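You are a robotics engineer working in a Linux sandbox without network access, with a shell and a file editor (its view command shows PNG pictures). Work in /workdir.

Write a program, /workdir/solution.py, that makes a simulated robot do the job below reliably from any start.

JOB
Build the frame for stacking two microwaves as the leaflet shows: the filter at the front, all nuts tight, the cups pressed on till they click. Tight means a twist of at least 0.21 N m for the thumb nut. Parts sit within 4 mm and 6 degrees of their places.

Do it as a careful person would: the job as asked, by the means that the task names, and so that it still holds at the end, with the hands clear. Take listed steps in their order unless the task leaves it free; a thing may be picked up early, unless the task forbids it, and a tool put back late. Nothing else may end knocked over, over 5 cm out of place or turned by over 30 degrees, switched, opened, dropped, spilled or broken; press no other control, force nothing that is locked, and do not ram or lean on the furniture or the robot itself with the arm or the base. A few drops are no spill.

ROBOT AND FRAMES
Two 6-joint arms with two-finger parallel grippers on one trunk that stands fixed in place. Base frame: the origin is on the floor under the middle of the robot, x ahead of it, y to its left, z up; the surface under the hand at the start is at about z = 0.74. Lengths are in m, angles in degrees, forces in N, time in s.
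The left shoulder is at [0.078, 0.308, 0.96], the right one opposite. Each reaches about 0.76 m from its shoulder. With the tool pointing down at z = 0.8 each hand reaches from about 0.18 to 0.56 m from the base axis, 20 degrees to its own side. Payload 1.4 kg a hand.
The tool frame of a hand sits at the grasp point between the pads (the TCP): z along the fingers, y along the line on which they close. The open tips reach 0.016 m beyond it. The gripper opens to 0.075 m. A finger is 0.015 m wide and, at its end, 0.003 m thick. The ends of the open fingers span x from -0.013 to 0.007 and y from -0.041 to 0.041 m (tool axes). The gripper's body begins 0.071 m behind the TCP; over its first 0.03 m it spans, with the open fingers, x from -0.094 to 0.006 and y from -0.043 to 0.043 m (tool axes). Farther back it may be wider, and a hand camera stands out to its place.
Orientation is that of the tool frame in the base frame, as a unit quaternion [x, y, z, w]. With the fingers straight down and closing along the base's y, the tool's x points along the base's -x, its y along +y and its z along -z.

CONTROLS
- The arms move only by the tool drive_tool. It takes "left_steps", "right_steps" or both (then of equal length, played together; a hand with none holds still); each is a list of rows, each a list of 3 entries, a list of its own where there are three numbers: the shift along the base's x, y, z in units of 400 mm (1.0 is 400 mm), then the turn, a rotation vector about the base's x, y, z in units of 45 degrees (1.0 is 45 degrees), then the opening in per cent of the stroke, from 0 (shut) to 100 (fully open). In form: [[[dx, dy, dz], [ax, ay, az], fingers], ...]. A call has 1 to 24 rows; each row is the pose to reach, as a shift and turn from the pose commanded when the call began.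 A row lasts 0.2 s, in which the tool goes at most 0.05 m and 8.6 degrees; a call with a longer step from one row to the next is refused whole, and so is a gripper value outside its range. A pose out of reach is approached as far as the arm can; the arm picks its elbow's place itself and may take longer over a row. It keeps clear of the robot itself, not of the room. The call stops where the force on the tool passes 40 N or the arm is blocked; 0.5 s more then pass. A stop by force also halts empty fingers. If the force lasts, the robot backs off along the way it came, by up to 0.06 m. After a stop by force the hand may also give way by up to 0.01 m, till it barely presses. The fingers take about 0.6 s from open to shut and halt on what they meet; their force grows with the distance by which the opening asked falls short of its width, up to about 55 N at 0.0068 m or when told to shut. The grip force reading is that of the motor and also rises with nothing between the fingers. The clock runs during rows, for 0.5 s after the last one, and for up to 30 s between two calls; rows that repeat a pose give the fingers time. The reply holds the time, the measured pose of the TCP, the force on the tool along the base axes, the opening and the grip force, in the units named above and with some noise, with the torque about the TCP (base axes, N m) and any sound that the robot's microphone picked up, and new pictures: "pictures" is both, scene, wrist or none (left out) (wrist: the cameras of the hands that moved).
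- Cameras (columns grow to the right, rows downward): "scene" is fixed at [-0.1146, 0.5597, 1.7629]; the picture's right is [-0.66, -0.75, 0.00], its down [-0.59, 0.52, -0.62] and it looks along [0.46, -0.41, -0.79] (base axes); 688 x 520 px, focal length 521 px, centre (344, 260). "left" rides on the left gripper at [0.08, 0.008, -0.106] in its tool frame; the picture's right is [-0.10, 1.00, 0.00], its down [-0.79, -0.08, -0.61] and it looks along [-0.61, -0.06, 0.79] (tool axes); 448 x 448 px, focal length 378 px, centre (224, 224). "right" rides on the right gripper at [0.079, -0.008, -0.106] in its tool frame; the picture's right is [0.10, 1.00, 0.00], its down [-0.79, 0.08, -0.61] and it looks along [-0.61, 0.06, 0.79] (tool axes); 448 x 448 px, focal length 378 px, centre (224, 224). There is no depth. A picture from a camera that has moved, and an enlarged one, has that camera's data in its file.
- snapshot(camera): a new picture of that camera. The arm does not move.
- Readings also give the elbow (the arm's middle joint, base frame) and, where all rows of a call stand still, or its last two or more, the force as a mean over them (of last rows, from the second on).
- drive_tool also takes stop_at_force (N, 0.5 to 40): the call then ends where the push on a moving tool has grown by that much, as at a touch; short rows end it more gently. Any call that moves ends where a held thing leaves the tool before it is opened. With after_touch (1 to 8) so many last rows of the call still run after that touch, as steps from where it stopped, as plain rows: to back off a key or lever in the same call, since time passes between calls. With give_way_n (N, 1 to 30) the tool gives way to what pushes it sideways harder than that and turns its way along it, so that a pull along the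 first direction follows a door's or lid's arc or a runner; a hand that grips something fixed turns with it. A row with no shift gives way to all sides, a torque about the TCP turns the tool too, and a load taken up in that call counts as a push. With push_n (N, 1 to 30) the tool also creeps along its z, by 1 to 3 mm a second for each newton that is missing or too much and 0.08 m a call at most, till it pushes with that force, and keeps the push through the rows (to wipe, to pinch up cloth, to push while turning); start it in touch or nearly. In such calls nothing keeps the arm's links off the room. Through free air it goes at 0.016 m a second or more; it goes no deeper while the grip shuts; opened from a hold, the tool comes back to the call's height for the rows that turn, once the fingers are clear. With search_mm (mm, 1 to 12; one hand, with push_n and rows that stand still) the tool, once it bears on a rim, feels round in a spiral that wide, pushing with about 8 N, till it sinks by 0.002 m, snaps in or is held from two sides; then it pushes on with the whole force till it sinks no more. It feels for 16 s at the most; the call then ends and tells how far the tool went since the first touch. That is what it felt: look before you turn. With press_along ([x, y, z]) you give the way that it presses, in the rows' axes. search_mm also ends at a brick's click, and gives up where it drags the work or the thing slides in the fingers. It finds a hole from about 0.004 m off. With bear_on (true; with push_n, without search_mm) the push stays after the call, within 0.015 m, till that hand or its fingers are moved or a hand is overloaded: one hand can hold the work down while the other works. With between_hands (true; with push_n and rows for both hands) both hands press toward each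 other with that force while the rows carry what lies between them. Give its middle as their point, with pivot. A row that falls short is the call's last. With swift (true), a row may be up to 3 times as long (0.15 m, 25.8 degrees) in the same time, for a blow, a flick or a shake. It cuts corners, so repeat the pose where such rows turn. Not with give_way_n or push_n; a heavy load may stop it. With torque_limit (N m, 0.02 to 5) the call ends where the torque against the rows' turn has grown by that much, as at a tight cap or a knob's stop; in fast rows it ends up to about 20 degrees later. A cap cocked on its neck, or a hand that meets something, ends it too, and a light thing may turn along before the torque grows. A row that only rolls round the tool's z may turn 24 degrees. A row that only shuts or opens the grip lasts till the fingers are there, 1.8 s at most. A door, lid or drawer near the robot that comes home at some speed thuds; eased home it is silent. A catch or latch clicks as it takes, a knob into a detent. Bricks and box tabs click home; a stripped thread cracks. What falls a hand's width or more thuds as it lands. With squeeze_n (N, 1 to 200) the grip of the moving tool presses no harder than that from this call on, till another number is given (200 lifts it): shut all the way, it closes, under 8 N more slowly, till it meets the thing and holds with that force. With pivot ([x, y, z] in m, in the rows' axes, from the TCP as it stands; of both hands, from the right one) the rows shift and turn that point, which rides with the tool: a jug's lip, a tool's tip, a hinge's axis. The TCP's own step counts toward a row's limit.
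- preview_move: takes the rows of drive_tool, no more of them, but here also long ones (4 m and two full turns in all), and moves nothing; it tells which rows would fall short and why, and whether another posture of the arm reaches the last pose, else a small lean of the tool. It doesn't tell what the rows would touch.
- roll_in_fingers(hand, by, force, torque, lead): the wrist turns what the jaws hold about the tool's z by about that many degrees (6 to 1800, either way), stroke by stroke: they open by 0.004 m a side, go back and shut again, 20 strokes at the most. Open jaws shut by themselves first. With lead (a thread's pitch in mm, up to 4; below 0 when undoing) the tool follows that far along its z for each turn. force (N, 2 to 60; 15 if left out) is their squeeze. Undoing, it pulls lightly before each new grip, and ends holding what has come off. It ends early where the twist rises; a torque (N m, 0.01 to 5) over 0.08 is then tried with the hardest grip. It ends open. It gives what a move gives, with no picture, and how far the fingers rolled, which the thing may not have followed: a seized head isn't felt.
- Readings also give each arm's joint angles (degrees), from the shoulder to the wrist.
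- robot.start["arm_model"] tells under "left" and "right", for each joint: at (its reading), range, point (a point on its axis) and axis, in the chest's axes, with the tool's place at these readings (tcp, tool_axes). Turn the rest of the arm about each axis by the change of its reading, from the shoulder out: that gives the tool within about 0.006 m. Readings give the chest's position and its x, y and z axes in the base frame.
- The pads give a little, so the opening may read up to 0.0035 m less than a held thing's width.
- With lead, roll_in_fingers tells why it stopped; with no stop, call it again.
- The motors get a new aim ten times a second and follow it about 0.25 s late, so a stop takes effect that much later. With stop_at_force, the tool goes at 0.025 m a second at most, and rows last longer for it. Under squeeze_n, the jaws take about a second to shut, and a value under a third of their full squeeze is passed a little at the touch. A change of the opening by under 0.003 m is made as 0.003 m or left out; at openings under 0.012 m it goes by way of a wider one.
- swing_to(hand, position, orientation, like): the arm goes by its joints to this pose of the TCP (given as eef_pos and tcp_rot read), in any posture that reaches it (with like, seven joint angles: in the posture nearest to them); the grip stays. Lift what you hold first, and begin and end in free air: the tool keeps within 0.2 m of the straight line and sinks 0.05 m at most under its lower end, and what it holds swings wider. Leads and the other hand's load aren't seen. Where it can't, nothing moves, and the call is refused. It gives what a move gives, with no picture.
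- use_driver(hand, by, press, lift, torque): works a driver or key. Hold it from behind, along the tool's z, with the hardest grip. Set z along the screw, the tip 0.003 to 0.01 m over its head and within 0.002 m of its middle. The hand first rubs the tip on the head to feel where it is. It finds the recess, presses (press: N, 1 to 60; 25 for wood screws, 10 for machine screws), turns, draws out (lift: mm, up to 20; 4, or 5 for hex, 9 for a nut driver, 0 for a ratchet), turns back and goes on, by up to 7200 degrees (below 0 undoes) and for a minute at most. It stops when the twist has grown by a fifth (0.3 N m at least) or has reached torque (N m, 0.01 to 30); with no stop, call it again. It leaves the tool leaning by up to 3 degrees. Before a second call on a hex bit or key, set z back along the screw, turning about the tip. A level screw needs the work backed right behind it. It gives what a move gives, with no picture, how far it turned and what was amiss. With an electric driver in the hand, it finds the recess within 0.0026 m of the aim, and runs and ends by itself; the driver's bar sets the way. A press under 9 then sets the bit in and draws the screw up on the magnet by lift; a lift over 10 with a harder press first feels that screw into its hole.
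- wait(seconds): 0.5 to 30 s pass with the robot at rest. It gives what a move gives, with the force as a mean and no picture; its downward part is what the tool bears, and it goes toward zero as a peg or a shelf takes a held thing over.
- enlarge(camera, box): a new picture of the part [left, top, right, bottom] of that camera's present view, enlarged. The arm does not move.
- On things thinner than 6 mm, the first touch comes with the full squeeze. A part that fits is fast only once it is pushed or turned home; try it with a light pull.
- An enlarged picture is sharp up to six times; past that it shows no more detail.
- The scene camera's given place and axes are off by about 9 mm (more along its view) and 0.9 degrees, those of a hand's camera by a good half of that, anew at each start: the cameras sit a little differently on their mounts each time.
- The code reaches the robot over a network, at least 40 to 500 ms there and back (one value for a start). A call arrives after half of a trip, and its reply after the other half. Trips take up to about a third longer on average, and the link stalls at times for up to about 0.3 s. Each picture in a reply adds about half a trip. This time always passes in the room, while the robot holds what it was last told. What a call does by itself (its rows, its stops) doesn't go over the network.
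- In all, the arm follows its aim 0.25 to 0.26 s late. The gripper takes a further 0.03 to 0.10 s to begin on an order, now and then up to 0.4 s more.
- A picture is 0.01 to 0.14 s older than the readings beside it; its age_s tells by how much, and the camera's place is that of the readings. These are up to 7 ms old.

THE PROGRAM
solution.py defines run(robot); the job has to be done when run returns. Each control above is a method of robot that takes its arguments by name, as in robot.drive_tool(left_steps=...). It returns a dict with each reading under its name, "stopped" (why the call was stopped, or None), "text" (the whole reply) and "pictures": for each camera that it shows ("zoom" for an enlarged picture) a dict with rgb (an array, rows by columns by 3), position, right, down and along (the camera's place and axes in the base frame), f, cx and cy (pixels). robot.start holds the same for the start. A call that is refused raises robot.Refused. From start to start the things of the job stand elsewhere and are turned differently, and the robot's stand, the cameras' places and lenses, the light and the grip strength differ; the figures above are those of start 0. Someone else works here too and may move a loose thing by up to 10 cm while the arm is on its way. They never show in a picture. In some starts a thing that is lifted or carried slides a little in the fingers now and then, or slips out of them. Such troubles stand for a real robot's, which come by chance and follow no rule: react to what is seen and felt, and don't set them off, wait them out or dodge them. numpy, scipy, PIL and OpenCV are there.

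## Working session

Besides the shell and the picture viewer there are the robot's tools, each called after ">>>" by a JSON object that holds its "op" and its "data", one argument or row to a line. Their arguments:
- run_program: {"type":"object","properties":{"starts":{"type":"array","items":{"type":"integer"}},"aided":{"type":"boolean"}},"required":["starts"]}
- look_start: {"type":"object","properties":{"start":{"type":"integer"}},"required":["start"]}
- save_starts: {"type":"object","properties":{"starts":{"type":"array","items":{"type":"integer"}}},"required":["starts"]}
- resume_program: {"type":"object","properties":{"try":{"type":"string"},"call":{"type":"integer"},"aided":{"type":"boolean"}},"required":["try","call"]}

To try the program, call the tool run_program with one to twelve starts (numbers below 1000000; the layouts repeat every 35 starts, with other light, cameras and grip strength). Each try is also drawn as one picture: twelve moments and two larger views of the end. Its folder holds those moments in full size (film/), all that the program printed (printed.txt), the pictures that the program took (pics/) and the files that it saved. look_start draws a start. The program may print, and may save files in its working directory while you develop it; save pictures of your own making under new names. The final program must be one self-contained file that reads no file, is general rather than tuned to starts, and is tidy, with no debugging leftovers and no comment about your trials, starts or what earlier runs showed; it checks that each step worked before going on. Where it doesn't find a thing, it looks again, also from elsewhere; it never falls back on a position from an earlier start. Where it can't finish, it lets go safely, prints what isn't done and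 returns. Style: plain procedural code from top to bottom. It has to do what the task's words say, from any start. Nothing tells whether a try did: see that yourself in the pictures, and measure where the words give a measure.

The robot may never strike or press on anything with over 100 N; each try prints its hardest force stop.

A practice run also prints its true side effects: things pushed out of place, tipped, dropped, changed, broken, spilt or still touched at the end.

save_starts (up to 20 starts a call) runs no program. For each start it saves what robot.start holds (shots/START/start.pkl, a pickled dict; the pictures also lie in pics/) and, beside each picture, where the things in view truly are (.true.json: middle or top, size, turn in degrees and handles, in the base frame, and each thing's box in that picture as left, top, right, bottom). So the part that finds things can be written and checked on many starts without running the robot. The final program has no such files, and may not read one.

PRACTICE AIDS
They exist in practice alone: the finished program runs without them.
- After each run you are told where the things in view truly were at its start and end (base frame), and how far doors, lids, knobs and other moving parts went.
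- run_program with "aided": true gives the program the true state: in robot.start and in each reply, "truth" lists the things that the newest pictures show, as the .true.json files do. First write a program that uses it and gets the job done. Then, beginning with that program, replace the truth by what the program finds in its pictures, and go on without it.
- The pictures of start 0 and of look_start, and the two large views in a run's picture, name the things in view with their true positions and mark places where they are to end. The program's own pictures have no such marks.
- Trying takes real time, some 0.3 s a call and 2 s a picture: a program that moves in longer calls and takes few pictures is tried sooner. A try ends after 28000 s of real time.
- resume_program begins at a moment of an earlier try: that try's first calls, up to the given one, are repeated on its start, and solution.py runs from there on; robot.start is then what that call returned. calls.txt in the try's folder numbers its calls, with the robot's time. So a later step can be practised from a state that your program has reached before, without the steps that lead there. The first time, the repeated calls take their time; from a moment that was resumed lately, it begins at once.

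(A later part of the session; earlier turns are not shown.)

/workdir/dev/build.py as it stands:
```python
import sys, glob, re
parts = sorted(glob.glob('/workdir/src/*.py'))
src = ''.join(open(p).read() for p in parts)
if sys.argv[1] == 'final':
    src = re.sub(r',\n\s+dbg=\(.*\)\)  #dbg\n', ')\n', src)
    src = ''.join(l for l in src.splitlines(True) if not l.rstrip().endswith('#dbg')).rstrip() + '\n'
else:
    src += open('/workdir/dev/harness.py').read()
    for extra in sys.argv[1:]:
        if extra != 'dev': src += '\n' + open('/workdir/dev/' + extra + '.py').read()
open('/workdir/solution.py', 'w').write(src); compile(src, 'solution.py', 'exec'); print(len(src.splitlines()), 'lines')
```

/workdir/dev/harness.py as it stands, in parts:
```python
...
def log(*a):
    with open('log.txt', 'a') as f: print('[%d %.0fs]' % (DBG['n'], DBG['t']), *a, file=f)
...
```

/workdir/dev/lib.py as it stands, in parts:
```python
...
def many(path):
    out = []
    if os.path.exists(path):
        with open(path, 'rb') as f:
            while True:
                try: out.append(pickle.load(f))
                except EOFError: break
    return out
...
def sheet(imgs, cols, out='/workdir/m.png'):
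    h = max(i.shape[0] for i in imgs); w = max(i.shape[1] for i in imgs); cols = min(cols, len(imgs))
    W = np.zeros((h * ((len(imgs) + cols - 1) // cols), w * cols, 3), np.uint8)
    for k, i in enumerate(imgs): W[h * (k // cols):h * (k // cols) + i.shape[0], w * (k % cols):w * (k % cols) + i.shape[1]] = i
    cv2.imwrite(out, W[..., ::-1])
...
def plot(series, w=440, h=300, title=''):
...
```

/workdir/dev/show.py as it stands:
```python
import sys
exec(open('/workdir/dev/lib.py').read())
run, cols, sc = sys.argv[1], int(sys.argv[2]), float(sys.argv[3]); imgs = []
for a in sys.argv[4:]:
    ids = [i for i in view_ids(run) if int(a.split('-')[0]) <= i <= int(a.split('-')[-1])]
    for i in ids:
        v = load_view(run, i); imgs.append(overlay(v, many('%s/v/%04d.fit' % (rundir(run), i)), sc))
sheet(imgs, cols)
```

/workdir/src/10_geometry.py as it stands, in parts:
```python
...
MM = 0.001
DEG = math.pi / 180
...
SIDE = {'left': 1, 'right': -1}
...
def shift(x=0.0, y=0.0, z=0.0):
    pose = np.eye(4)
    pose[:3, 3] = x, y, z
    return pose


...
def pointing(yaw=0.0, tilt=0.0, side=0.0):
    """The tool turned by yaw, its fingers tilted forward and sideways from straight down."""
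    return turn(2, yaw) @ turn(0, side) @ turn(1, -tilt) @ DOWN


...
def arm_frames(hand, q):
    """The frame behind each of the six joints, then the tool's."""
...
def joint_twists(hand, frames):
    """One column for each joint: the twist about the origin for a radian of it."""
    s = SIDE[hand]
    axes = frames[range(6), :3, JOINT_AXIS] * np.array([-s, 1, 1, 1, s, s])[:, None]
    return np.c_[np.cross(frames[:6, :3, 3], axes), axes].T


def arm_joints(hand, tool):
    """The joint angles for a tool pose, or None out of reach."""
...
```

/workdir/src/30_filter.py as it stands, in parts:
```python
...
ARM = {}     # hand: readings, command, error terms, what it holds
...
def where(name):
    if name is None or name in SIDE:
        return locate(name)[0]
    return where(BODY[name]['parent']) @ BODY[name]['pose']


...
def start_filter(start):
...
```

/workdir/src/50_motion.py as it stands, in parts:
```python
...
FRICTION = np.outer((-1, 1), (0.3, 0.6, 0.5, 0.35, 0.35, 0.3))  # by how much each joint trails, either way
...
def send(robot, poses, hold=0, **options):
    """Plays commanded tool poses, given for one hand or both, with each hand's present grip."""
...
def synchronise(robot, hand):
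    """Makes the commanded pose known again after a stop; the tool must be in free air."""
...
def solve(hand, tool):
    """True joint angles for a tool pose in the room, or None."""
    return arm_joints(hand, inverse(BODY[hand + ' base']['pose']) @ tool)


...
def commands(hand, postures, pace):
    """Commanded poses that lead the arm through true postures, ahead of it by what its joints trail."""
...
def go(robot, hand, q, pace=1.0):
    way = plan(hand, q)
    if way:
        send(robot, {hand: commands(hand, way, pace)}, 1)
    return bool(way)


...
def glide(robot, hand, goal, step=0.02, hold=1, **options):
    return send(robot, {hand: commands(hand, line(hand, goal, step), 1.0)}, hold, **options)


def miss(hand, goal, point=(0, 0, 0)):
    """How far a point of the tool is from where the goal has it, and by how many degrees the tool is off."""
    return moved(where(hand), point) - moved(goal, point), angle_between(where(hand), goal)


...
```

```bash
cd /workdir; grep -h CHECK runs/016_*/log.txt; for s in 0 1 3 5 6 8 11 15 16 19; do echo $s $(grep ' see ' runs/016_start$s/log.txt | awk '{printf "%s/%s ", $9,$13}'); done; grep -h REPLY runs/016_*/log.txt | cut -c1-200 | sort | uniq -c | head; grep -A1 settle runs/016_start0/log.txt | cut -c1-200;  ls -l --time-style=full-iso runs/016_start0/{log.txt,solution.py} | cut -c24-
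```

```text
[59 78s] CHECKPOINT calibrated real 82
[59 81s] CHECKPOINT calibrated real 119
[59 80s] CHECKPOINT calibrated real 76
[59 77s] CHECKPOINT calibrated real 75
[59 76s] CHECKPOINT calibrated real 80
[59 84s] CHECKPOINT calibrated real 123
[62 84s] CHECKPOINT calibrated real 91
[62 88s] CHECKPOINT calibrated real 98
[59 89s] CHECKPOINT calibrated real 126
[59 84s] CHECKPOINT calibrated real 125
0 1.00/1.5 0.93/1.5 0.95/1.9 0.93/0.8 0.89/0.9 0.66/0.9 0.94/3.3 0.99/1.4 0.96/2.5 1.00/2.4 1.00/1.2 1.00/1.4 0.56/1.3 0.71/1.3 0.91/3.4 1.00/2.7 0.88/2.6 0.85/2.8
1 1.00/1.5 0.98/0.8 0.99/1.4 1.00/1.8 0.84/1.0 0.92/1.3 0.92/1.7 1.00/1.4 0.95/2.2 1.00/1.1 1.00/0.6 1.00/1.6 0.39/0.9 0.81/1.0 0.93/0.8 1.00/1.3 0.90/1.5 0.78/0.7
3 1.00/0.9 0.94/3.0 1.00/1.7 0.84/1.4 0.95/1.6 0.37/0.4 1.00/2.9 0.98/1.3 0.99/1.1 0.99/1.8 0.98/1.1 1.00/1.5 0.64/1.8 0.92/0.9 0.89/1.2 1.00/2.4 1.00/3.1 0.85/1.6
5 1.00/1.3 0.98/2.5 0.99/2.0 0.96/1.2 0.92/0.7 0.86/0.7 1.00/2.7 1.00/1.1 0.98/1.1 1.00/0.8 1.00/2.2 0.98/2.3 0.64/1.6 0.89/2.0 0.95/0.6 0.98/1.5 1.00/1.3 0.87/0.8
6 1.00/2.1 0.94/1.6 0.99/1.9 0.84/1.7 1.00/1.3 0.94/1.5 1.00/2.0 1.00/2.2 0.98/1.9 1.00/1.1 1.00/1.3 0.99/2.1 0.84/1.7 0.78/2.1 0.88/0.5 1.00/2.5 1.00/3.2 0.91/2.3
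8 1.00/0.2 0.98/1.2 0.99/0.9 0.94/1.3 0.92/1.4 0.90/0.5 1.00/1.4 0.98/1.8 0.99/1.5 1.00/0.9 0.98/1.7 0.97/1.2 0.75/1.2 0.89/2.3 0.85/0.2 1.00/1.8 1.00/1.3 0.93/1.6
11 1.00/0.3 1.00/0.9 1.00/2.0 0.96/0.4 0.92/1.7 0.83/0.3 1.00/1.3 1.00/1.7 0.99/0.9 1.00/1.0 1.00/1.5 1.00/1.8 0.70/0.8 0.81/3.0 0.95/0.1 1.00/2.7 1.00/1.7 0.92/0.8
15 1.00/0.9 0.98/1.8 1.00/1.5 1.00/0.6 0.78/2.0 0.75/0.4 1.00/1.8 1.00/1.2 0.96/1.9 1.00/0.6 1.00/0.9 1.00/1.4 0.54/0.2 0.92/0.4 0.94/0.5 1.00/1.5 0.89/2.4 0.88/1.2
16 1.00/0.2 0.98/1.6 1.00/2.1 0.88/1.2 0.92/0.8 0.87/1.1 0.98/1.2 0.91/1.9 0.98/1.6 1.00/1.2 0.95/1.6 1.00/2.1 0.92/0.7 0.70/1.1 0.90/1.5 0.95/0.9 1.00/1.6 0.85/1.0
19 1.00/1.5 0.95/1.8 1.00/1.2 0.97/0.4 0.95/0.9 0.77/0.7 0.98/2.7 0.99/2.1 0.94/1.3 1.00/0.6 1.00/0.8 1.00/2.1 0.68/0.1 0.84/1.5 0.95/0.6 1.00/2.3 0.95/1.1 0.85/2.1
[139 183s] settle 0.3 1.0 -0.3|0.13  0.3 0.2 -0.1|0.07  0.0 0.0 -0.0|0.23  -0.2 -0.2 0.1|0.35  dn -0.5 -0.1 -0.7|0.15  dn 0.2 -0.0 -0.3|0.13
[145 190s] settle -0.1 -0.6 -0.1|0.29  0.8 -1.1 0.1|0.38  -2.3 1.5 -1.4|0.66  -0.5 0.4 0.3|0.25  dn -1.4 -0.1 -0.1|0.39  dn -1.3 -0.0 0.3|0.27
[151 196s] settle -0.6 0.6 -0.2|0.11  0.3 0.1 0.4|0.14  -1.7 0.2 -1.1|0.51  0.5 0.2 -0.5|0.28  dn -0.9 0.3 -0.3|0.39  dn -0.7 0.3 -0.2|0.37
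[157 202s] settle 0.6 -1.5 0.2|0.32  0.5 0.6 0.6|0.23  -2.0 0.5 -1.3|0.35  -1.9 0.1 -0.9|0.37  dn -0.3 -0.2 0.1|0.27  dn -0.3 -0.1 0.6|0.28
[157 202s] [[-0.1994 -0.4573 -0.6455 -0.1561 -0.1915 -0.0643]
--
[164 211s] settle -1.0 2.2 -0.0|0.27  2.6 1.0 3.0|0.47  -1.0 -2.9 -1.5|0.31  1.3 -2.3 1.0|0.38  dn 0.9 0.0 1.2|0.29  dn 0.5 -0.4 2.6|0.38
[170 218s] settle -2.5 0.9 -5.3|0.89  -0.1 0.1 -1.2|0.08  -0.1 -0.5 -0.4|0.20  -0.0 -0.3 0.5|0.17  dn 1.0 0.8 0.7|0.29  dn 0.7 1.2 3.6|0.16
[176 224s] settle -0.4 -0.3 -2.3|0.21  1.7 -0.8 1.7|0.40  1.3 -0.4 1.5|0.31  -0.1 -0.1 0.9|0.14  dn -2.0 1.0 -1.6|0.33  dn -1.5 0.9 0.7|0.18
[182 231s] settle -1.9 0.7 -0.2|0.32  2.1 -0.0 0.8|0.63  0.9 -0.4 1.6|0.48  -4.8 0.8 -5.2|1.05  dn 1.5 -0.4 2.4|0.52  dn -0.3 0.1 1.2|0.13
[182 231s] [[-0.2701 -0.8422 -0.5836 -0.3406 -0.1198 -0.2368]
--
[189 240s] settle -0.6 0.1 -2.6|0.47  0.2 0.2 0.8|0.13  1.4 -0.9 1.0|0.47  0.2 -0.1 -0.5|0.18  dn -0.6 0.5 -1.5|0.19  dn -0.5 0.1 -1.6|0.15
[195 246s] settle 1.4 -1.0 0.7|0.57  0.6 -0.3 1.2|0.31  0.1 -0.6 1.9|0.22  -0.7 0.4 -3.6|0.32  dn 0.1 0.4 0.2|0.30  dn -0.3 0.8 2.0|0.21
[201 253s] settle 0.5 0.8 2.4|0.34  -1.7 -1.9 2.3|0.12  -1.8 -1.3 -0.7|0.25  1.9 -1.1 4.3|0.54  dn -0.2 -0.0 -0.2|0.22  dn 0.8 0.3 0.0|0.12
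[207 259s] settle 1.1 -0.1 3.2|0.24  0.5 -0.1 -1.3|0.21  0.6 0.3 -0.6|0.24  -0.3 -0.5 -0.1|0.17  dn 1.5 -0.6 3.1|0.36  dn -0.1 0.9 0.0|0.14
[207 259s] [[-0.3923 -0.7409 -0.2679 -0.3256 -0.2132 -0.1877]
t  4644 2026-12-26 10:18:13.238323505 +0000 runs/016_start0/log.txt
t 53399 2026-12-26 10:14:17.111185229 +0000 runs/016_start0/solution.py
```

```bash
cd /workdir; cat > dev/t12.py <<'E'
exec(open('/workdir/dev/lib.py').read())
imgs=[]
for s in (0,5,11):
    C=many('runs/016_start%d/calls.pkl'%s); C=[c for c in C if c['control']=='drive_tool'][-75:]
    for grp in (0,1):
        D=C[25*grp:25*grp+25]
        q=np.array([arm_joints('left',c['arms']['left']['read']) for c in D]); cm=np.array([arm_joints('left',c['arms']['left']['command']) for c in D])
        drive=cm[1:]-q[:-1]; dq=q[1:]-q[:-1]
        for j in range(5):
            ok=np.abs(drive[:,j])<1.7
            imgs.append(plot([(drive[ok,j],dq[ok,j])],330,200,'s%d g%d J%d'%(s,grp,j)))
sheet(imgs,5)
E
python3 dev/t12.py
```

```text
(no output)
```

View /workdir/m.png

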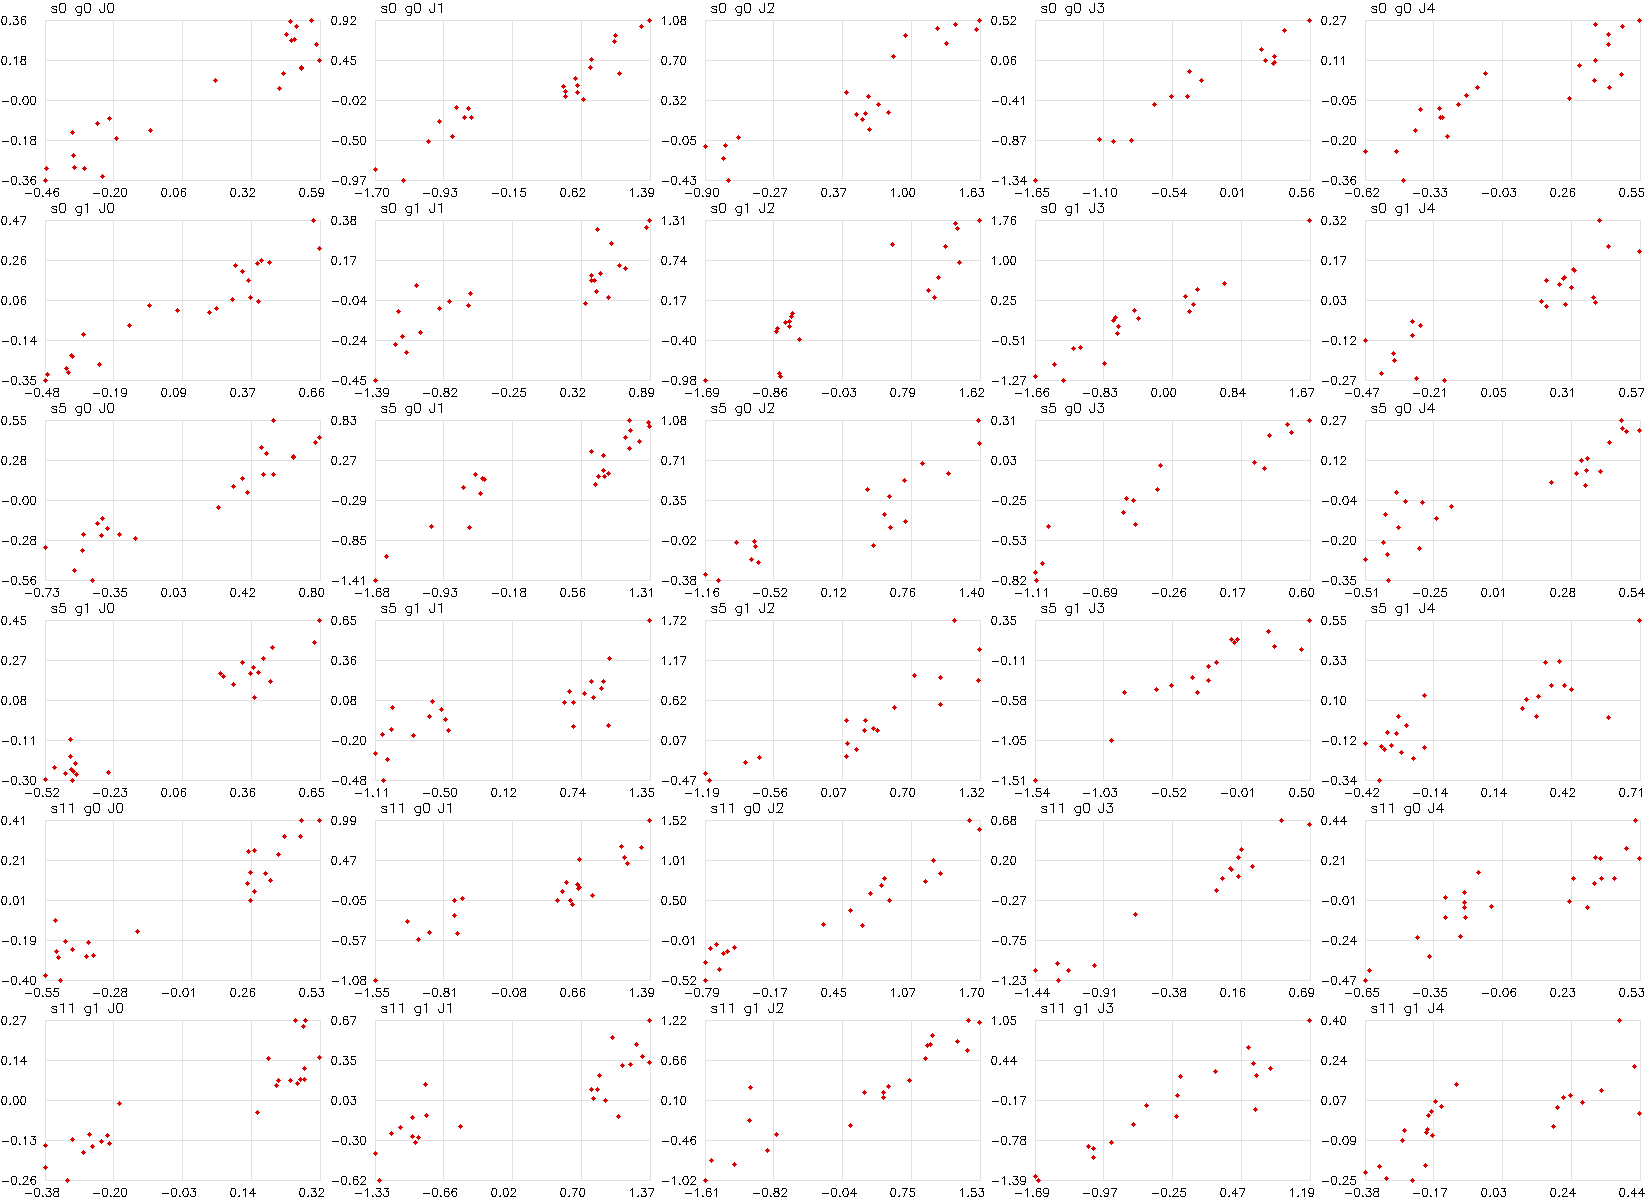

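```bash
cd /workdir; grep -A4 swing runs/014_start1/log.txt | head -20 | cut -c1-150; grep -B1 swing runs/014_start1/calls.txt | head; cat > dev/t13.py <<'E'
exec(open('/workdir/dev/lib.py').read())
imgs=[]
for run,ctl in (('014_start1','wait'),('016_start0','drive_tool')):
    C=many('runs/%s/calls.pkl'%run); C=[c for c in C if c['control']==ctl][-75:] if ctl!='wait' else [c for c in C if c['control']==ctl][:108]
    E=[];T=[]
    for c in C:
        a=c['arms']['left']; q=arm_joints('left',a['read']); cm=arm_joints('left',a['command']); J=joint_twists('left',arm_frames('left',q))
        F=a['force']; M=np.array(a['torque'])+np.cross(a['read'][:3,3],F)
        E.append(cm-q); T.append(np.r_[F,M]@J)
    E=np.array(E);T=np.array(T)
    for j in range(6):
        imgs.append(plot([(E[:,j],T[:,j])],300,220,'%s J%d'%(run,j))); p=np.polyfit(E[:,j],T[:,j],1); print(run,j,p[0]/DEG,np.std(T[:,j]-np.polyval(p,E[:,j]))/abs(p[0]))
sheet(imgs,6)
E
python3 dev/t13.py
```

```text
Traceback (most recent call last):
  File "/workdir/dev/t13.py", line 12, in <module>
    imgs.append(plot([(E[:,j],T[:,j])],300,220,'%s J%d'%(run,j))); p=np.polyfit(E[:,j],T[:,j],1); print(run,j,p[0]/DEG,np.std(T[:,j]-np.polyval(p,E[:,j]))/abs(p[0]))
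                       ~^^^^^
IndexError: too many indices for array: array is 1-dimensional, but 2 were indexed
```

View /workdir/m.png

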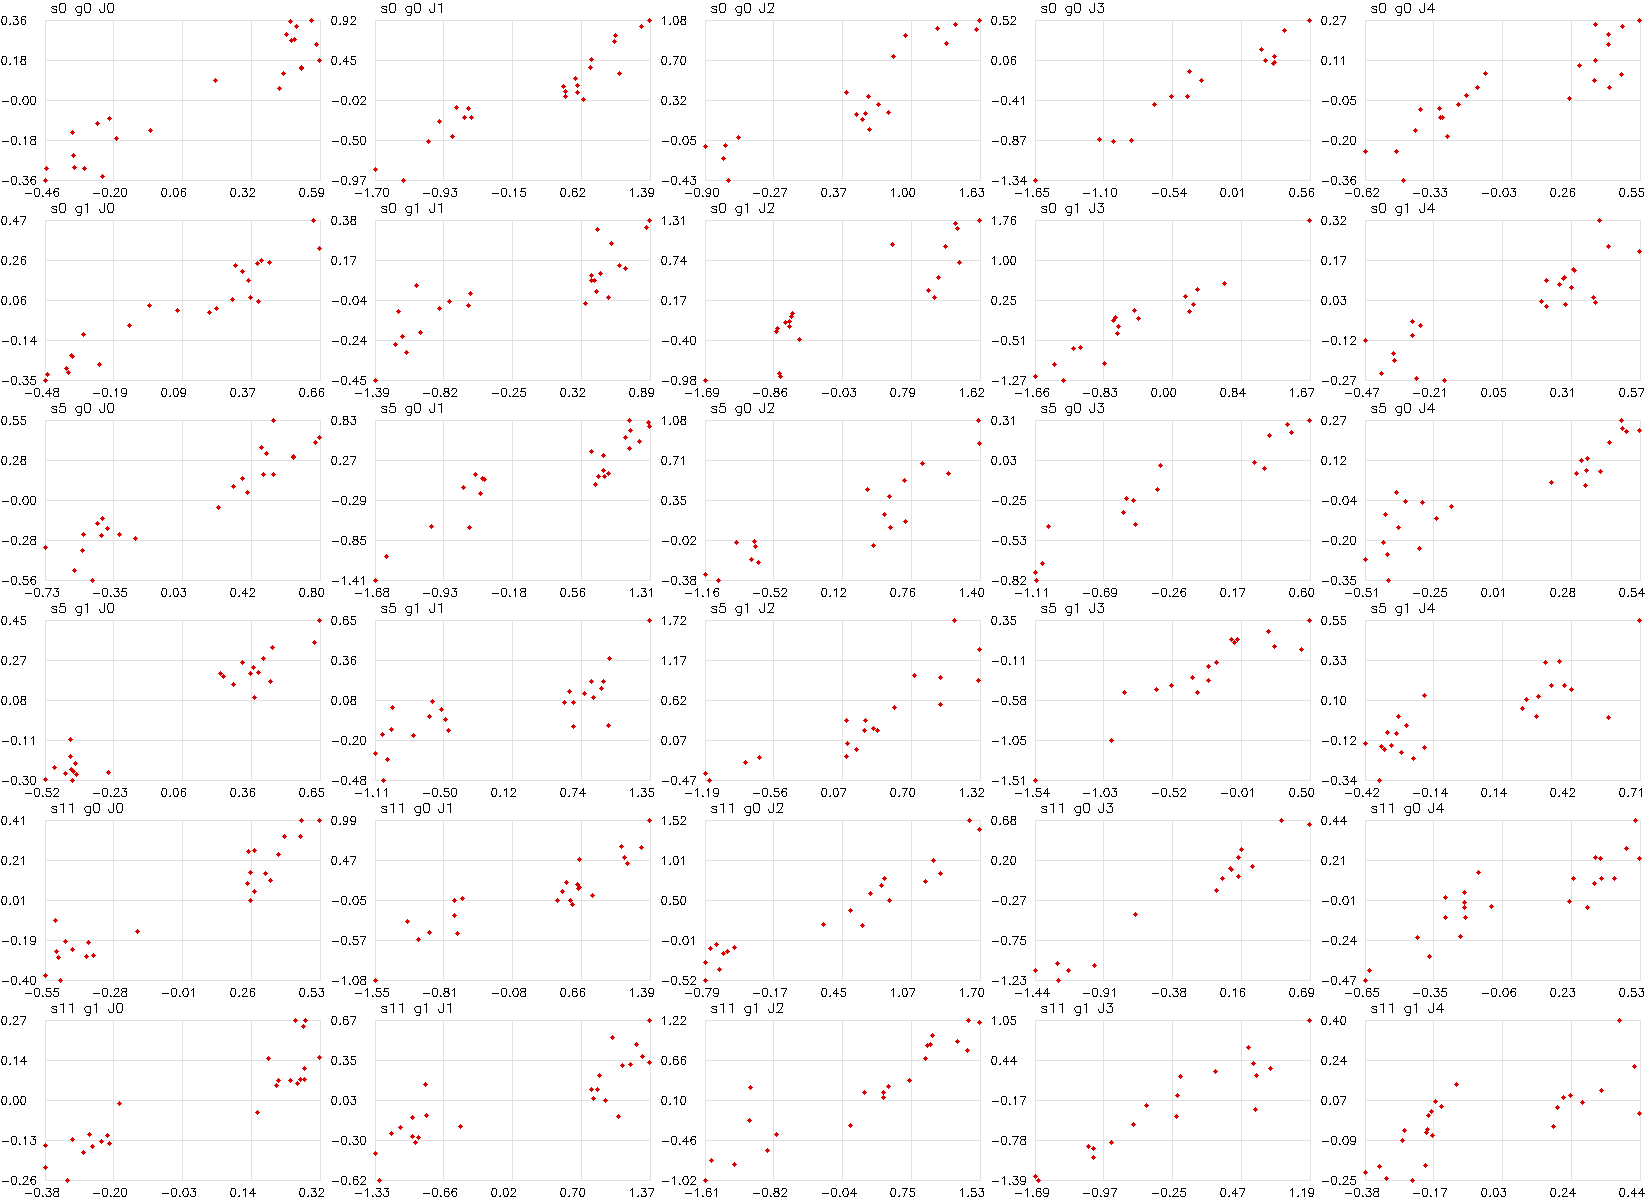

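```bash
cd /workdir; grep -A4 swing runs/013_start1/log.txt | head -20 | cut -c1-150; grep -B1 swing runs/013_start1/calls.txt | head; sed -i 's/014_start1/013_start1/' dev/t13.py; python3 dev/t13.py
```

```text
[224 248s] swing [ 0.1239  0.8686 -0.6302  0.3715 -0.0463 -0.2594]
[226 251s]   after 3 [-0.3761 -0.4314 -0.4302 -0.3285 -0.2463 -0.5594]
[228 253s]   after 0 [0.0239 0.5686 0.5698 0.2715 0.3537 0.1406]
[230 255s]   after -3 [0.3239 0.3686 0.6698 0.3715 0.4537 0.2406]
[232 258s]   after 0 [-0.0761 -0.6314 -0.3302 -0.1285 -0.1463 -0.0594]
[233 259s] swing [ 0.0817  0.0293 -0.4076  0.0941 -0.1019  0.1947]
[235 261s]   after 3 [-0.3183 -0.9707  0.4924 -0.6059 -0.3019 -0.5053]
[237 263s]   after 0 [-0.0183  0.9293  0.2924  0.1941  0.4981  0.0947]
[239 266s]   after -3 [ 0.0817  0.5293 -0.2076  0.1941  0.2981  0.1947]
[241 268s]   after 0 [-0.2183  0.0293 -0.9076 -0.1059 -0.1019 -0.3053]
[242 269s] swing [-0.0558  0.5862 -0.7727  0.208  -0.1567 -0.0467]
[244 271s]   after 3 [-0.4558 -0.3138 -0.5727 -0.292  -0.4567 -0.5467]
[246 274s]   after 0 [-0.0558  0.5862  0.4273  0.108   0.2433  0.1533]
[248 276s]   after -3 [0.0442 0.4862 0.3273 0.308  0.3433 0.0533]
[250 278s]   after 0 [ 0.1442 -0.5138 -0.4727 -0.192  -0.1567  0.0533]
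223 247.1 s wait
224 248.4 s swing_to
--
232 257.8 s wait
233 258.6 s swing_to
--
241 268.1 s wait
242 269.0 s swing_to
013_start1 0 -26.229674037361043 0.46639475315103335
013_start1 1 -0.9781696683416794 20.01752207841095
013_start1 2 -33.709484191056774 1.0001351504743186
013_start1 3 -3.9129341448120876 7.693023906835422
013_start1 4 -2.45157128656587 2.053341414015681
013_start1 5 -3.9837057565668523 0.7533287216359287
016_start0 0 -17.84131302592434 0.6802127473116987
016_start0 1 -5.3321483556538505 4.529427295877895
016_start0 2 -44.70688134442098 0.7326953508520472
016_start0 3 34.76202471047709 0.8372564263675051
016_start0 4 -0.9299935365249452 5.650083973600657
016_start0 5 -1.8562691077232563 1.9195696393118333
```

```bash
cd /workdir; cat > dev/e6.py <<'E'
def run(robot):
    start_filter(robot.start)
    for h in SIDE: synchronise(robot, h)
    hand = 'left'; arm = ARM[hand]; rng = np.random.default_rng(0)
    def show(G): o, a = miss(hand, G); return '%.1f %.1f %.1f|%.2f' % (*(o / MM), a)
    for p, yaw, tilt in (((0.3, 0.23, 0.9), 0, 0), ((0.58, 0.23, 0.9), 0, 30), ((0.45, 0.05, 0.9), -80, 10)):
        G = shift(*p) @ pointing(yaw, tilt); go(robot, hand, solve(hand, shift(z=0.03) @ G)); glide(robot, hand, G, 0.004)
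        log('POSE', p, show(G)); C = arm['command'].copy(); out = []
        for i in range(4):
            send(robot, {hand: [shift(z=d * MM) @ C for d in (10, 15, 15, 12, 9, 6, 4, 2, 0)]}, 1); out.append(show(G))
        log('same', '  '.join(out))
        for k in range(2):
            G = shift(*rng.normal(size=3) * MM) @ G; out = []
            for i in range(5):
                C = shift(*(-miss(hand, G)[0] * 0.8)) @ C
                send(robot, {hand: [shift(z=d * MM) @ C for d in (10, 15, 15, 12, 9, 6, 4, 2, 0)]}, 1); out.append(show(G))
            for dz in (4, 12):
                send(robot, {hand: [shift(z=-(dz - 2) * MM) @ C, shift(z=-dz * MM) @ C]}, 1); out.append('dn ' + show(shift(z=-dz * MM) @ G))
            log('ilc ', '  '.join(out)); send(robot, {hand: [shift(z=d * MM) @ C for d in (10, 15, 15, 12, 9, 6, 4, 2, 0)]}, 1)
        for k in range(2):
            G = shift(*rng.normal(size=3) * MM) @ G; out = []
            for i in range(7):
                C = shift(*(-miss(hand, G)[0] * (1, 1, 0))) @ C
                send(robot, {hand: [C]}, 1); out.append(show(G))
            for dz in (4, 12):
                send(robot, {hand: [shift(z=-(dz - 2) * MM) @ C, shift(z=-dz * MM) @ C]}, 1); out.append('dn ' + show(shift(z=-dz * MM) @ G))
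            log('int ', '  '.join(out)); send(robot, {hand: [shift(z=d * MM) @ C for d in (10, 15, 15, 12, 9, 6, 4, 2, 0)]}, 1)
        for k in range(2):
            G = shift(*rng.normal(size=3) * MM) @ G; out = []
            for i in range(6):
                arm['command'] = commands(hand, [solve(hand, G)], 1)[-1]; arm['synced'] = False; synchronise(robot, hand); out.append(show(G))
                short = np.clip(solve(hand, G) - solve(hand, where(hand)), -0.5, 0.5)
                arm['lag'] += short * np.abs(arm['way']) * (0.35 + 0.15 * np.outer((-1, 1), arm['way']))
            log('swing', '  '.join(out))
        arm['lag'] = FRICTION.copy()
E
python3 dev/build.py e6
```

```text
1155 lines
```

>>> {"op": "run_program", "data": {
  "starts": [0,5]
}}

```text
start 0: the program ran to its end; ended at 255 s after 164 calls; force stops 0; side effects: none; picture: runs/017_start0/film.png
truly, at the start (base frame, m): stacking plate middle [0.495, 0.01, 0.781], turned -89.0 degrees; air filter middle [0.263, 0.022, 0.772], turned -94.0 degrees; short vent panel middle [0.488, 0.4, 0.772], turned 0.0 degrees; top rail middle [0.497, 0.325, 0.768], turned -90.0 degrees; rear stop middle [0.444, 0.512, 0.772], turned -13.0 degrees; corner pillar middle [0.485, 0.642, 0.765], turned 26.0 degrees; corner pillar middle [0.642, 0.497, 0.765], turned -77.0 degrees; long vent panel middle [0.706, -0.015, 0.772], turned -93.0 degrees; short vent panel middle [0.506, -0.382, 0.772], turned -2.0 degrees; top rail middle [0.518, -0.307, 0.768], turned -92.0 degrees; rear stop middle [0.259, -0.616, 0.764], turned -58.0 degrees; corner pillar middle [0.284, -0.382, 0.765], turned 95.0 degrees; corner pillar middle [0.461, -0.655, 0.765], turned 165.0 degrees; thumb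 nut middle [0.318, 0.565, 0.755], turned -48.0 degrees; foot cup middle [0.502, 0.556, 0.757], turned -90.0 degrees; thumb nut middle [0.394, 0.549, 0.755], turned 10.0 degrees
truly, at the end (base frame, m): stacking plate middle [0.495, 0.01, 0.781], turned -89.0 degrees; air filter middle [0.263, 0.022, 0.772], turned -94.0 degrees; short vent panel middle [0.488, 0.4, 0.772], turned 0.0 degrees; top rail middle [0.497, 0.325, 0.768], turned -90.0 degrees; rear stop middle [0.444, 0.512, 0.772], turned -13.0 degrees; corner pillar middle [0.485, 0.642, 0.765], turned 26.0 degrees; corner pillar middle [0.642, 0.497, 0.765], turned -77.0 degrees; long vent panel middle [0.706, -0.015, 0.772], turned -93.0 degrees; short vent panel middle [0.506, -0.382, 0.772], turned -2.0 degrees; top rail middle [0.518, -0.307, 0.768], turned -92.0 degrees; rear stop middle [0.259, -0.616, 0.764], turned -58.0 degrees; corner pillar middle [0.284, -0.382, 0.765], turned 95.0 degrees; corner pillar middle [0.461, -0.655, 0.765], turned 165.0 degrees; thumb nut middle [0.318, 0.565, 0.755], turned -48.0 degrees; foot cup middle [0.502, 0.556, 0.757], turned -90.0 degrees; thumb nut middle [0.394, 0.549, 0.755], turned 10.0 degrees

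start 5: the program ran to its end; ended at 269 s after 164 calls; force stops 0; side effects: none; picture: runs/017_start5/film.png
truly, at the start (base frame, m): stacking plate middle [0.45, 0.091, 0.781], turned -89.0 degrees; air filter middle [0.223, 0.111, 0.772], turned -95.0 degrees; short vent panel middle [0.439, 0.489, 0.772], turned -1.0 degrees; top rail middle [0.446, 0.414, 0.768], turned -91.0 degrees; rear stop middle [0.711, 0.353, 0.764], turned 147.0 degrees; corner pillar middle [0.368, 0.733, 0.765], turned 146.0 degrees; corner pillar middle [0.269, 0.525, 0.769], turned 2.0 degrees; long vent panel middle [0.68, 0.054, 0.772], turned -83.0 degrees; short vent panel middle [0.414, -0.297, 0.772], turned -2.0 degrees; top rail middle [0.425, -0.223, 0.768], turned -92.0 degrees; rear stop middle [0.673, -0.339, 0.764], turned 173.0 degrees; corner pillar middle [0.419, -0.522, 0.765], turned -150.0 degrees; corner pillar middle [0.354, -0.538, 0.765], turned -6.0 degrees; thumb nut middle [0.237, 0.643, 0.747], turned 21.0 degrees; foot cup middle [0.468, 0.653, 0.757], turned 99.0 degrees; thumb nut middle [0.363, 0.637, 0.755], turned -90.0 degrees
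truly, at the end (base frame, m): stacking plate middle [0.45, 0.091, 0.781], turned -89.0 degrees; air filter middle [0.223, 0.111, 0.772], turned -95.0 degrees; short vent panel middle [0.439, 0.489, 0.772], turned -1.0 degrees; top rail middle [0.446, 0.414, 0.768], turned -91.0 degrees; rear stop middle [0.711, 0.353, 0.764], turned 147.0 degrees; corner pillar middle [0.368, 0.733, 0.765], turned 146.0 degrees; corner pillar middle [0.269, 0.525, 0.769], turned 2.0 degrees; long vent panel middle [0.68, 0.054, 0.772], turned -83.0 degrees; short vent panel middle [0.414, -0.297, 0.772], turned -2.0 degrees; top rail middle [0.425, -0.223, 0.768], turned -92.0 degrees; rear stop middle [0.673, -0.339, 0.764], turned 173.0 degrees; corner pillar middle [0.419, -0.522, 0.765], turned -150.0 degrees; corner pillar middle [0.354, -0.538, 0.765], turned -6.0 degrees; thumb nut middle [0.237, 0.643, 0.747], turned 21.0 degrees; foot cup middle [0.468, 0.653, 0.757], turned 99.0 degrees; thumb nut middle [0.363, 0.637, 0.755], turned -90.0 degrees
```

```bash
cd /workdir; cat runs/017_start0/log.txt runs/017_start5/log.txt | cut -d']' -f2-
```

```text
 POSE (0.3, 0.23, 0.9) -0.6 -0.1 -0.5|0.28
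 same -0.3 0.4 -1.0|0.28  -0.6 0.8 -0.8|0.40  -0.4 0.7 -1.4|0.39  -1.7 1.0 -2.2|0.50
 ilc  0.4 0.6 0.9|0.28  0.3 0.4 -0.8|0.29  0.6 0.5 0.0|0.29  0.3 0.7 0.3|0.39  -0.3 0.5 -0.1|0.39  dn -0.1 0.3 0.2|0.28  dn -0.1 0.5 0.1|0.28
 ilc  0.7 0.0 -0.0|0.28  0.6 -0.4 0.3|0.28  -1.4 0.4 -1.2|0.53  0.1 -0.2 0.9|0.30  0.5 -0.5 0.9|0.28  dn 0.9 -0.4 0.8|0.28  dn 0.5 -0.4 1.0|0.28
 int  -1.2 -1.2 -0.2|0.53  -0.7 -0.3 -0.4|0.54  -0.8 0.4 -1.3|0.86  -0.8 0.4 -1.6|1.00  -0.4 0.2 -1.3|0.87  0.2 0.3 -2.2|0.99  0.3 0.3 -2.2|0.99  dn 2.3 -0.1 0.6|0.64  dn 4.0 -0.6 1.8|0.32
 int  -1.9 1.6 -3.5|1.57  -1.9 1.4 -3.6|1.56  0.1 0.5 -2.6|1.21  0.1 0.3 -2.5|1.21  0.2 0.1 -2.5|1.21  -0.0 -1.0 -2.5|1.10  -0.0 -1.0 -2.3|1.10  dn 3.0 -1.9 0.6|0.44  dn 3.5 -1.8 1.4|0.19
 swing -0.9 -0.8 -0.6|0.31  1.1 0.7 0.5|0.33  -0.2 0.5 -0.3|0.39  -0.1 -1.0 -0.2|0.29  -2.4 0.7 -0.1|0.25  0.7 -0.1 -0.0|0.19
 swing -1.7 0.5 -0.8|0.28  -0.9 0.3 -0.3|0.36  1.2 -0.9 0.9|0.32  0.6 -0.3 0.3|0.33  -1.0 -0.3 0.2|0.09  1.6 -0.2 -0.5|0.15
 POSE (0.58, 0.23, 0.9) -0.7 0.9 -0.1|0.19
 same -1.0 1.3 -1.0|0.29  -0.2 1.6 -0.9|0.19  -1.3 2.1 -2.8|0.33  -0.1 1.6 0.2|0.19
 ilc  -0.3 1.0 0.2|0.09  -1.0 0.8 -1.7|0.29  0.9 0.7 1.3|0.07  0.4 0.7 -0.8|0.20  0.4 0.0 -0.3|0.19  dn -0.5 0.8 -1.5|0.30  dn -0.1 0.5 1.3|0.08
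 ilc  -1.0 1.1 1.2|0.29  0.3 0.3 0.8|0.19  0.2 0.4 -1.6|0.30  -0.9 0.0 -3.1|0.43  0.7 -0.5 2.3|0.30  dn 0.1 -0.3 1.3|0.30  dn 0.9 -0.5 4.1|0.11
 int  -1.0 -0.6 0.9|0.43  -0.9 -0.1 0.4|0.55  1.4 -0.4 0.0|0.41  1.4 -0.7 0.1|0.41  -0.9 -0.3 -3.3|0.91  -0.8 0.1 -3.4|0.91  -0.9 0.4 -3.5|0.91  dn 0.8 0.2 0.7|0.44  dn 1.6 -0.2 3.6|0.19
 int  -0.6 0.2 -4.5|1.01  -0.6 0.6 -4.7|1.01  -0.6 0.6 -4.6|1.01  -0.0 -0.1 -3.8|0.91  0.1 -0.2 -3.7|0.91  0.2 -0.2 -3.4|0.91  0.4 -0.1 -3.5|0.77  dn 2.0 0.1 0.9|0.44  dn 2.0 0.1 2.5|0.30
 swing -1.2 -0.3 -5.6|0.79  -0.6 1.3 -2.9|0.50  -2.6 -0.3 -1.7|0.52  2.0 0.1 1.1|0.65  -0.1 -0.7 0.9|0.42  0.6 -0.1 1.3|0.21
 swing 0.2 -0.5 -0.7|0.09  -0.4 -0.1 -0.2|0.11  -0.1 1.0 -0.9|0.34  1.0 0.9 1.4|0.21  0.7 -0.2 -0.2|0.18  -0.3 -0.7 1.0|0.16
 POSE (0.45, 0.05, 0.9) -0.3 0.4 -3.3|0.33
 same -0.2 1.1 -3.0|0.33  -0.1 0.6 -2.2|0.38  0.2 0.9 -1.6|0.33  -0.8 1.3 -1.7|0.43
 ilc  2.0 0.1 3.0|0.62  -0.2 1.4 -3.7|0.38  0.6 0.7 1.6|0.38  0.7 0.5 0.4|0.38  0.4 0.1 0.5|0.29  dn -0.7 0.4 -1.9|0.30  dn 0.2 0.1 -0.4|0.27
 ilc  0.3 -0.1 4.1|0.73  0.6 -0.5 2.5|0.73  -1.7 1.0 -4.9|0.27  1.2 -0.8 5.6|1.01  -0.4 0.2 -3.3|0.52  dn -0.3 0.0 -3.2|0.52  dn -0.4 0.2 -3.4|0.52
 int  -1.3 -0.9 -2.2|0.67  -1.0 -0.4 -2.2|0.65  -0.8 -0.2 -2.2|0.65  -0.7 -0.2 -2.2|0.65  0.5 -1.4 -0.5|0.98  1.0 -1.1 -0.4|0.98  -1.5 0.6 -5.1|0.42  dn -0.1 1.6 -3.6|0.49  dn 0.1 1.3 -3.4|0.49
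 int  0.1 0.1 -5.6|0.49  0.1 0.2 -5.6|0.49  0.1 -0.2 -5.7|0.49  0.1 -0.2 -5.8|0.49  -0.4 0.7 -6.4|0.42  -0.4 0.8 -6.6|0.42  -0.5 0.5 -6.5|0.42  dn 1.3 -0.5 -3.6|0.78  dn 1.3 -0.8 -2.7|0.78
 swing -0.3 0.9 0.4|0.26  -0.3 0.1 0.9|0.32  -0.4 -0.4 0.1|0.31  1.9 -2.3 -0.1|0.28  0.5 -0.5 -2.9|0.25  -2.7 2.6 -2.6|1.21
 swing 0.2 1.2 -0.8|0.18  0.1 -0.9 3.6|0.35  0.8 0.2 -2.8|0.17  0.5 -0.2 2.0|0.22  -0.0 -0.3 -0.7|0.13  0.5 0.8 -0.8|0.45
 POSE (0.3, 0.23, 0.9) -0.6 -0.2 -0.5|0.45
 same -1.4 -0.6 -1.2|0.37  -0.5 -0.7 -1.1|0.42  -0.7 -0.6 -0.9|0.37  -1.5 -0.4 -0.9|0.37
 ilc  -0.9 -0.4 -0.9|0.32  0.4 -0.7 0.0|0.42  0.3 -0.4 -0.1|0.42  -0.9 -0.1 -0.8|0.59  -0.5 -0.1 0.6|0.54  dn 0.4 -0.1 0.7|0.35  dn 0.7 -0.6 0.6|0.41
 ilc  -0.2 0.2 1.9|0.44  0.6 0.2 -0.8|0.35  -1.0 0.5 -0.4|0.64  -0.1 0.3 0.1|0.49  0.5 0.6 0.4|0.49  dn 1.3 -0.0 0.7|0.46  dn 1.3 -0.0 0.3|0.46
 int  -0.9 -0.7 0.6|0.54  -0.8 -0.0 -0.4|0.66  -0.8 -0.0 -0.4|0.66  -1.2 0.3 -1.3|0.94  -0.5 0.5 -2.1|1.15  -0.5 0.4 -2.0|1.18  0.6 0.3 -2.1|1.03  dn 3.7 -0.5 0.4|0.42  dn 4.7 -0.9 1.3|0.42
 int  -0.6 1.2 -3.1|1.39  -0.6 1.1 -3.2|1.39  -0.8 0.4 -3.3|1.39  -0.8 -0.4 -3.2|1.39  -0.7 -0.5 -3.1|1.41  -0.9 -0.5 -3.2|1.39  -0.4 -0.6 -2.9|1.29  dn 2.9 -1.3 0.3|0.51  dn 4.4 -1.7 1.9|0.46
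 swing -1.1 -0.2 -0.6|0.40  1.0 0.8 0.3|0.35  0.2 -0.6 0.6|0.21  0.1 0.4 -0.4|0.39  -0.7 0.1 0.1|0.17  0.2 0.1 -0.1|0.15
 swing 0.5 0.3 0.2|0.20  -0.1 -0.2 0.3|0.36  -0.4 0.4 -0.1|0.20  -0.3 0.2 -0.0|0.19  -0.5 -0.0 -0.2|0.19  1.6 -1.1 0.6|0.45
 POSE (0.58, 0.23, 0.9) -1.0 0.9 0.5|0.37
 same -0.3 0.3 0.8|0.37  -1.0 0.3 -0.2|0.48  -0.8 -0.1 -0.1|0.47  -0.3 0.6 -0.3|0.37
 ilc  -0.1 -0.7 0.4|0.34  -1.6 -0.9 -1.7|0.43  1.1 -0.7 1.6|0.37  -0.7 -0.8 -2.0|0.60  -0.7 -0.2 -1.9|0.61  dn -0.6 -0.3 -0.6|0.52  dn -0.3 -0.2 1.1|0.41
 ilc  -0.4 0.2 -0.2|0.66  0.2 -0.1 1.7|0.60  -0.7 0.1 -0.4|0.60  -0.0 0.5 0.1|0.56  1.6 -0.3 2.1|0.56  dn 1.2 -0.2 2.2|0.53  dn 1.0 -0.3 3.0|0.53
 int  -0.3 -0.3 -0.4|0.73  -0.5 0.3 -1.3|0.74  -0.6 0.3 -1.4|0.81  -0.5 0.1 -1.5|0.81  -0.5 0.1 -1.5|0.81  -0.4 0.0 -2.1|0.81  -0.3 0.0 -2.1|0.81  dn 1.0 0.0 1.2|0.67  dn 3.1 -0.1 1.9|0.56
 int  -0.1 0.6 -8.1|1.37  -0.1 0.3 -8.2|1.39  -0.1 0.3 -8.2|1.39  -0.2 -0.1 -8.2|1.39  -0.1 0.1 -8.2|1.39  -0.1 -0.0 -8.1|1.39  -0.1 -0.0 -8.1|1.39  dn 1.5 -0.1 -4.0|0.96  dn 1.1 0.3 -1.6|0.87
 swing -1.9 0.1 -5.1|0.78  0.5 -0.3 0.1|0.13  0.6 0.3 0.2|0.09  0.3 -0.2 0.1|0.16  -0.6 -0.2 -0.2|0.22  -0.5 0.5 -0.7|0.28
 swing -0.8 0.9 -1.0|0.33  0.0 -0.2 -0.3|0.21  -0.0 0.6 -0.7|0.28  -0.1 0.4 0.3|0.19  -0.1 -0.0 0.8|0.23  0.9 -0.4 2.0|0.21
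 POSE (0.45, 0.05, 0.9) -0.8 -0.2 2.3|0.21
 same -0.9 -0.3 1.4|0.27  -0.2 -0.9 3.7|0.29  -0.3 -0.4 3.0|0.27  -0.4 -0.8 2.8|0.29
 ilc  -0.4 -0.2 -0.2|0.27  -0.5 0.4 -0.7|0.21  0.4 -0.5 1.9|0.29  -0.1 -0.2 -0.5|0.27  0.1 -0.6 0.7|0.29  dn 0.1 -0.8 0.5|0.29  dn 0.9 -0.8 2.4|0.52
 ilc  0.4 -0.4 6.4|0.61  -0.5 0.2 -0.8|0.52  -0.1 0.1 -0.5|0.52  0.7 -0.4 2.6|0.76  -0.1 -0.1 -1.4|0.55  dn -0.5 0.3 -2.1|0.52  dn -0.4 0.4 -1.7|0.52
 int  -1.6 -0.7 -2.5|0.41  -1.4 -0.4 -2.7|0.41  1.0 -0.8 -2.4|0.66  0.9 -0.7 -2.4|0.66  -0.1 0.2 -4.2|0.39  0.0 0.2 -4.3|0.38  0.0 0.2 -4.3|0.38  dn 0.6 -0.3 -2.1|0.54  dn -0.1 -0.1 -2.1|0.45
 int  -0.3 -0.3 -6.4|0.38  -0.3 -0.3 -6.5|0.38  0.3 0.1 -6.5|0.37  -0.4 0.8 -8.4|0.31  -0.3 0.7 -8.4|0.31  -0.3 0.2 -7.9|0.36  -0.2 0.2 -7.9|0.36  dn 1.4 -0.8 -4.2|0.48  dn 1.0 -0.5 -4.0|0.48
 swing -0.6 0.9 -1.9|0.36  -0.7 0.6 -0.2|0.46  0.1 -0.5 -0.6|0.11  -2.5 2.5 -2.6|0.72  0.3 0.2 2.3|0.24  0.3 0.2 -0.9|0.25
 swing 0.2 0.0 -1.1|0.20  0.4 -0.7 3.2|0.32  0.0 0.1 -0.5|0.13  -0.2 -0.7 1.5|0.23  0.0 0.2 -1.3|0.17  -0.1 -0.6 -0.8|0.07
```

```bash
cd /workdir; grep -E "survey|rail|vent|long|filter" runs/016_start15/log.txt | cut -d']' -f2 | tr '\n' ';'; python3 dev/show.py 016_start15 4 1 60-98
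```

```text
 survey 0062 0.25 -0.47875362371548347; survey 0065 0.25 -0.7387536237154836; survey 0068 0.45 -0.7387536237154836; survey 0071 0.45 -0.47875362371548347; survey 0074 0.66 -0.6187536237154836; survey 0077 0.66 -0.35875362371548347; rail front 0080; rail rear 0083; vent 0086; vent 0089; long 0092; filter 0095; survey 0099 0.25 0.3612463762845165; survey 0102 0.25 0.6212463762845165; survey 0105 0.45 0.6212463762845165; survey 0108 0.45 0.3612463762845165; survey 0111 0.66 0.5012463762845165; survey 0114 0.66 0.24124637628451648; rail front 0117; rail rear 0120; vent 0123; vent 0126; long 0129; filter 0132;
```

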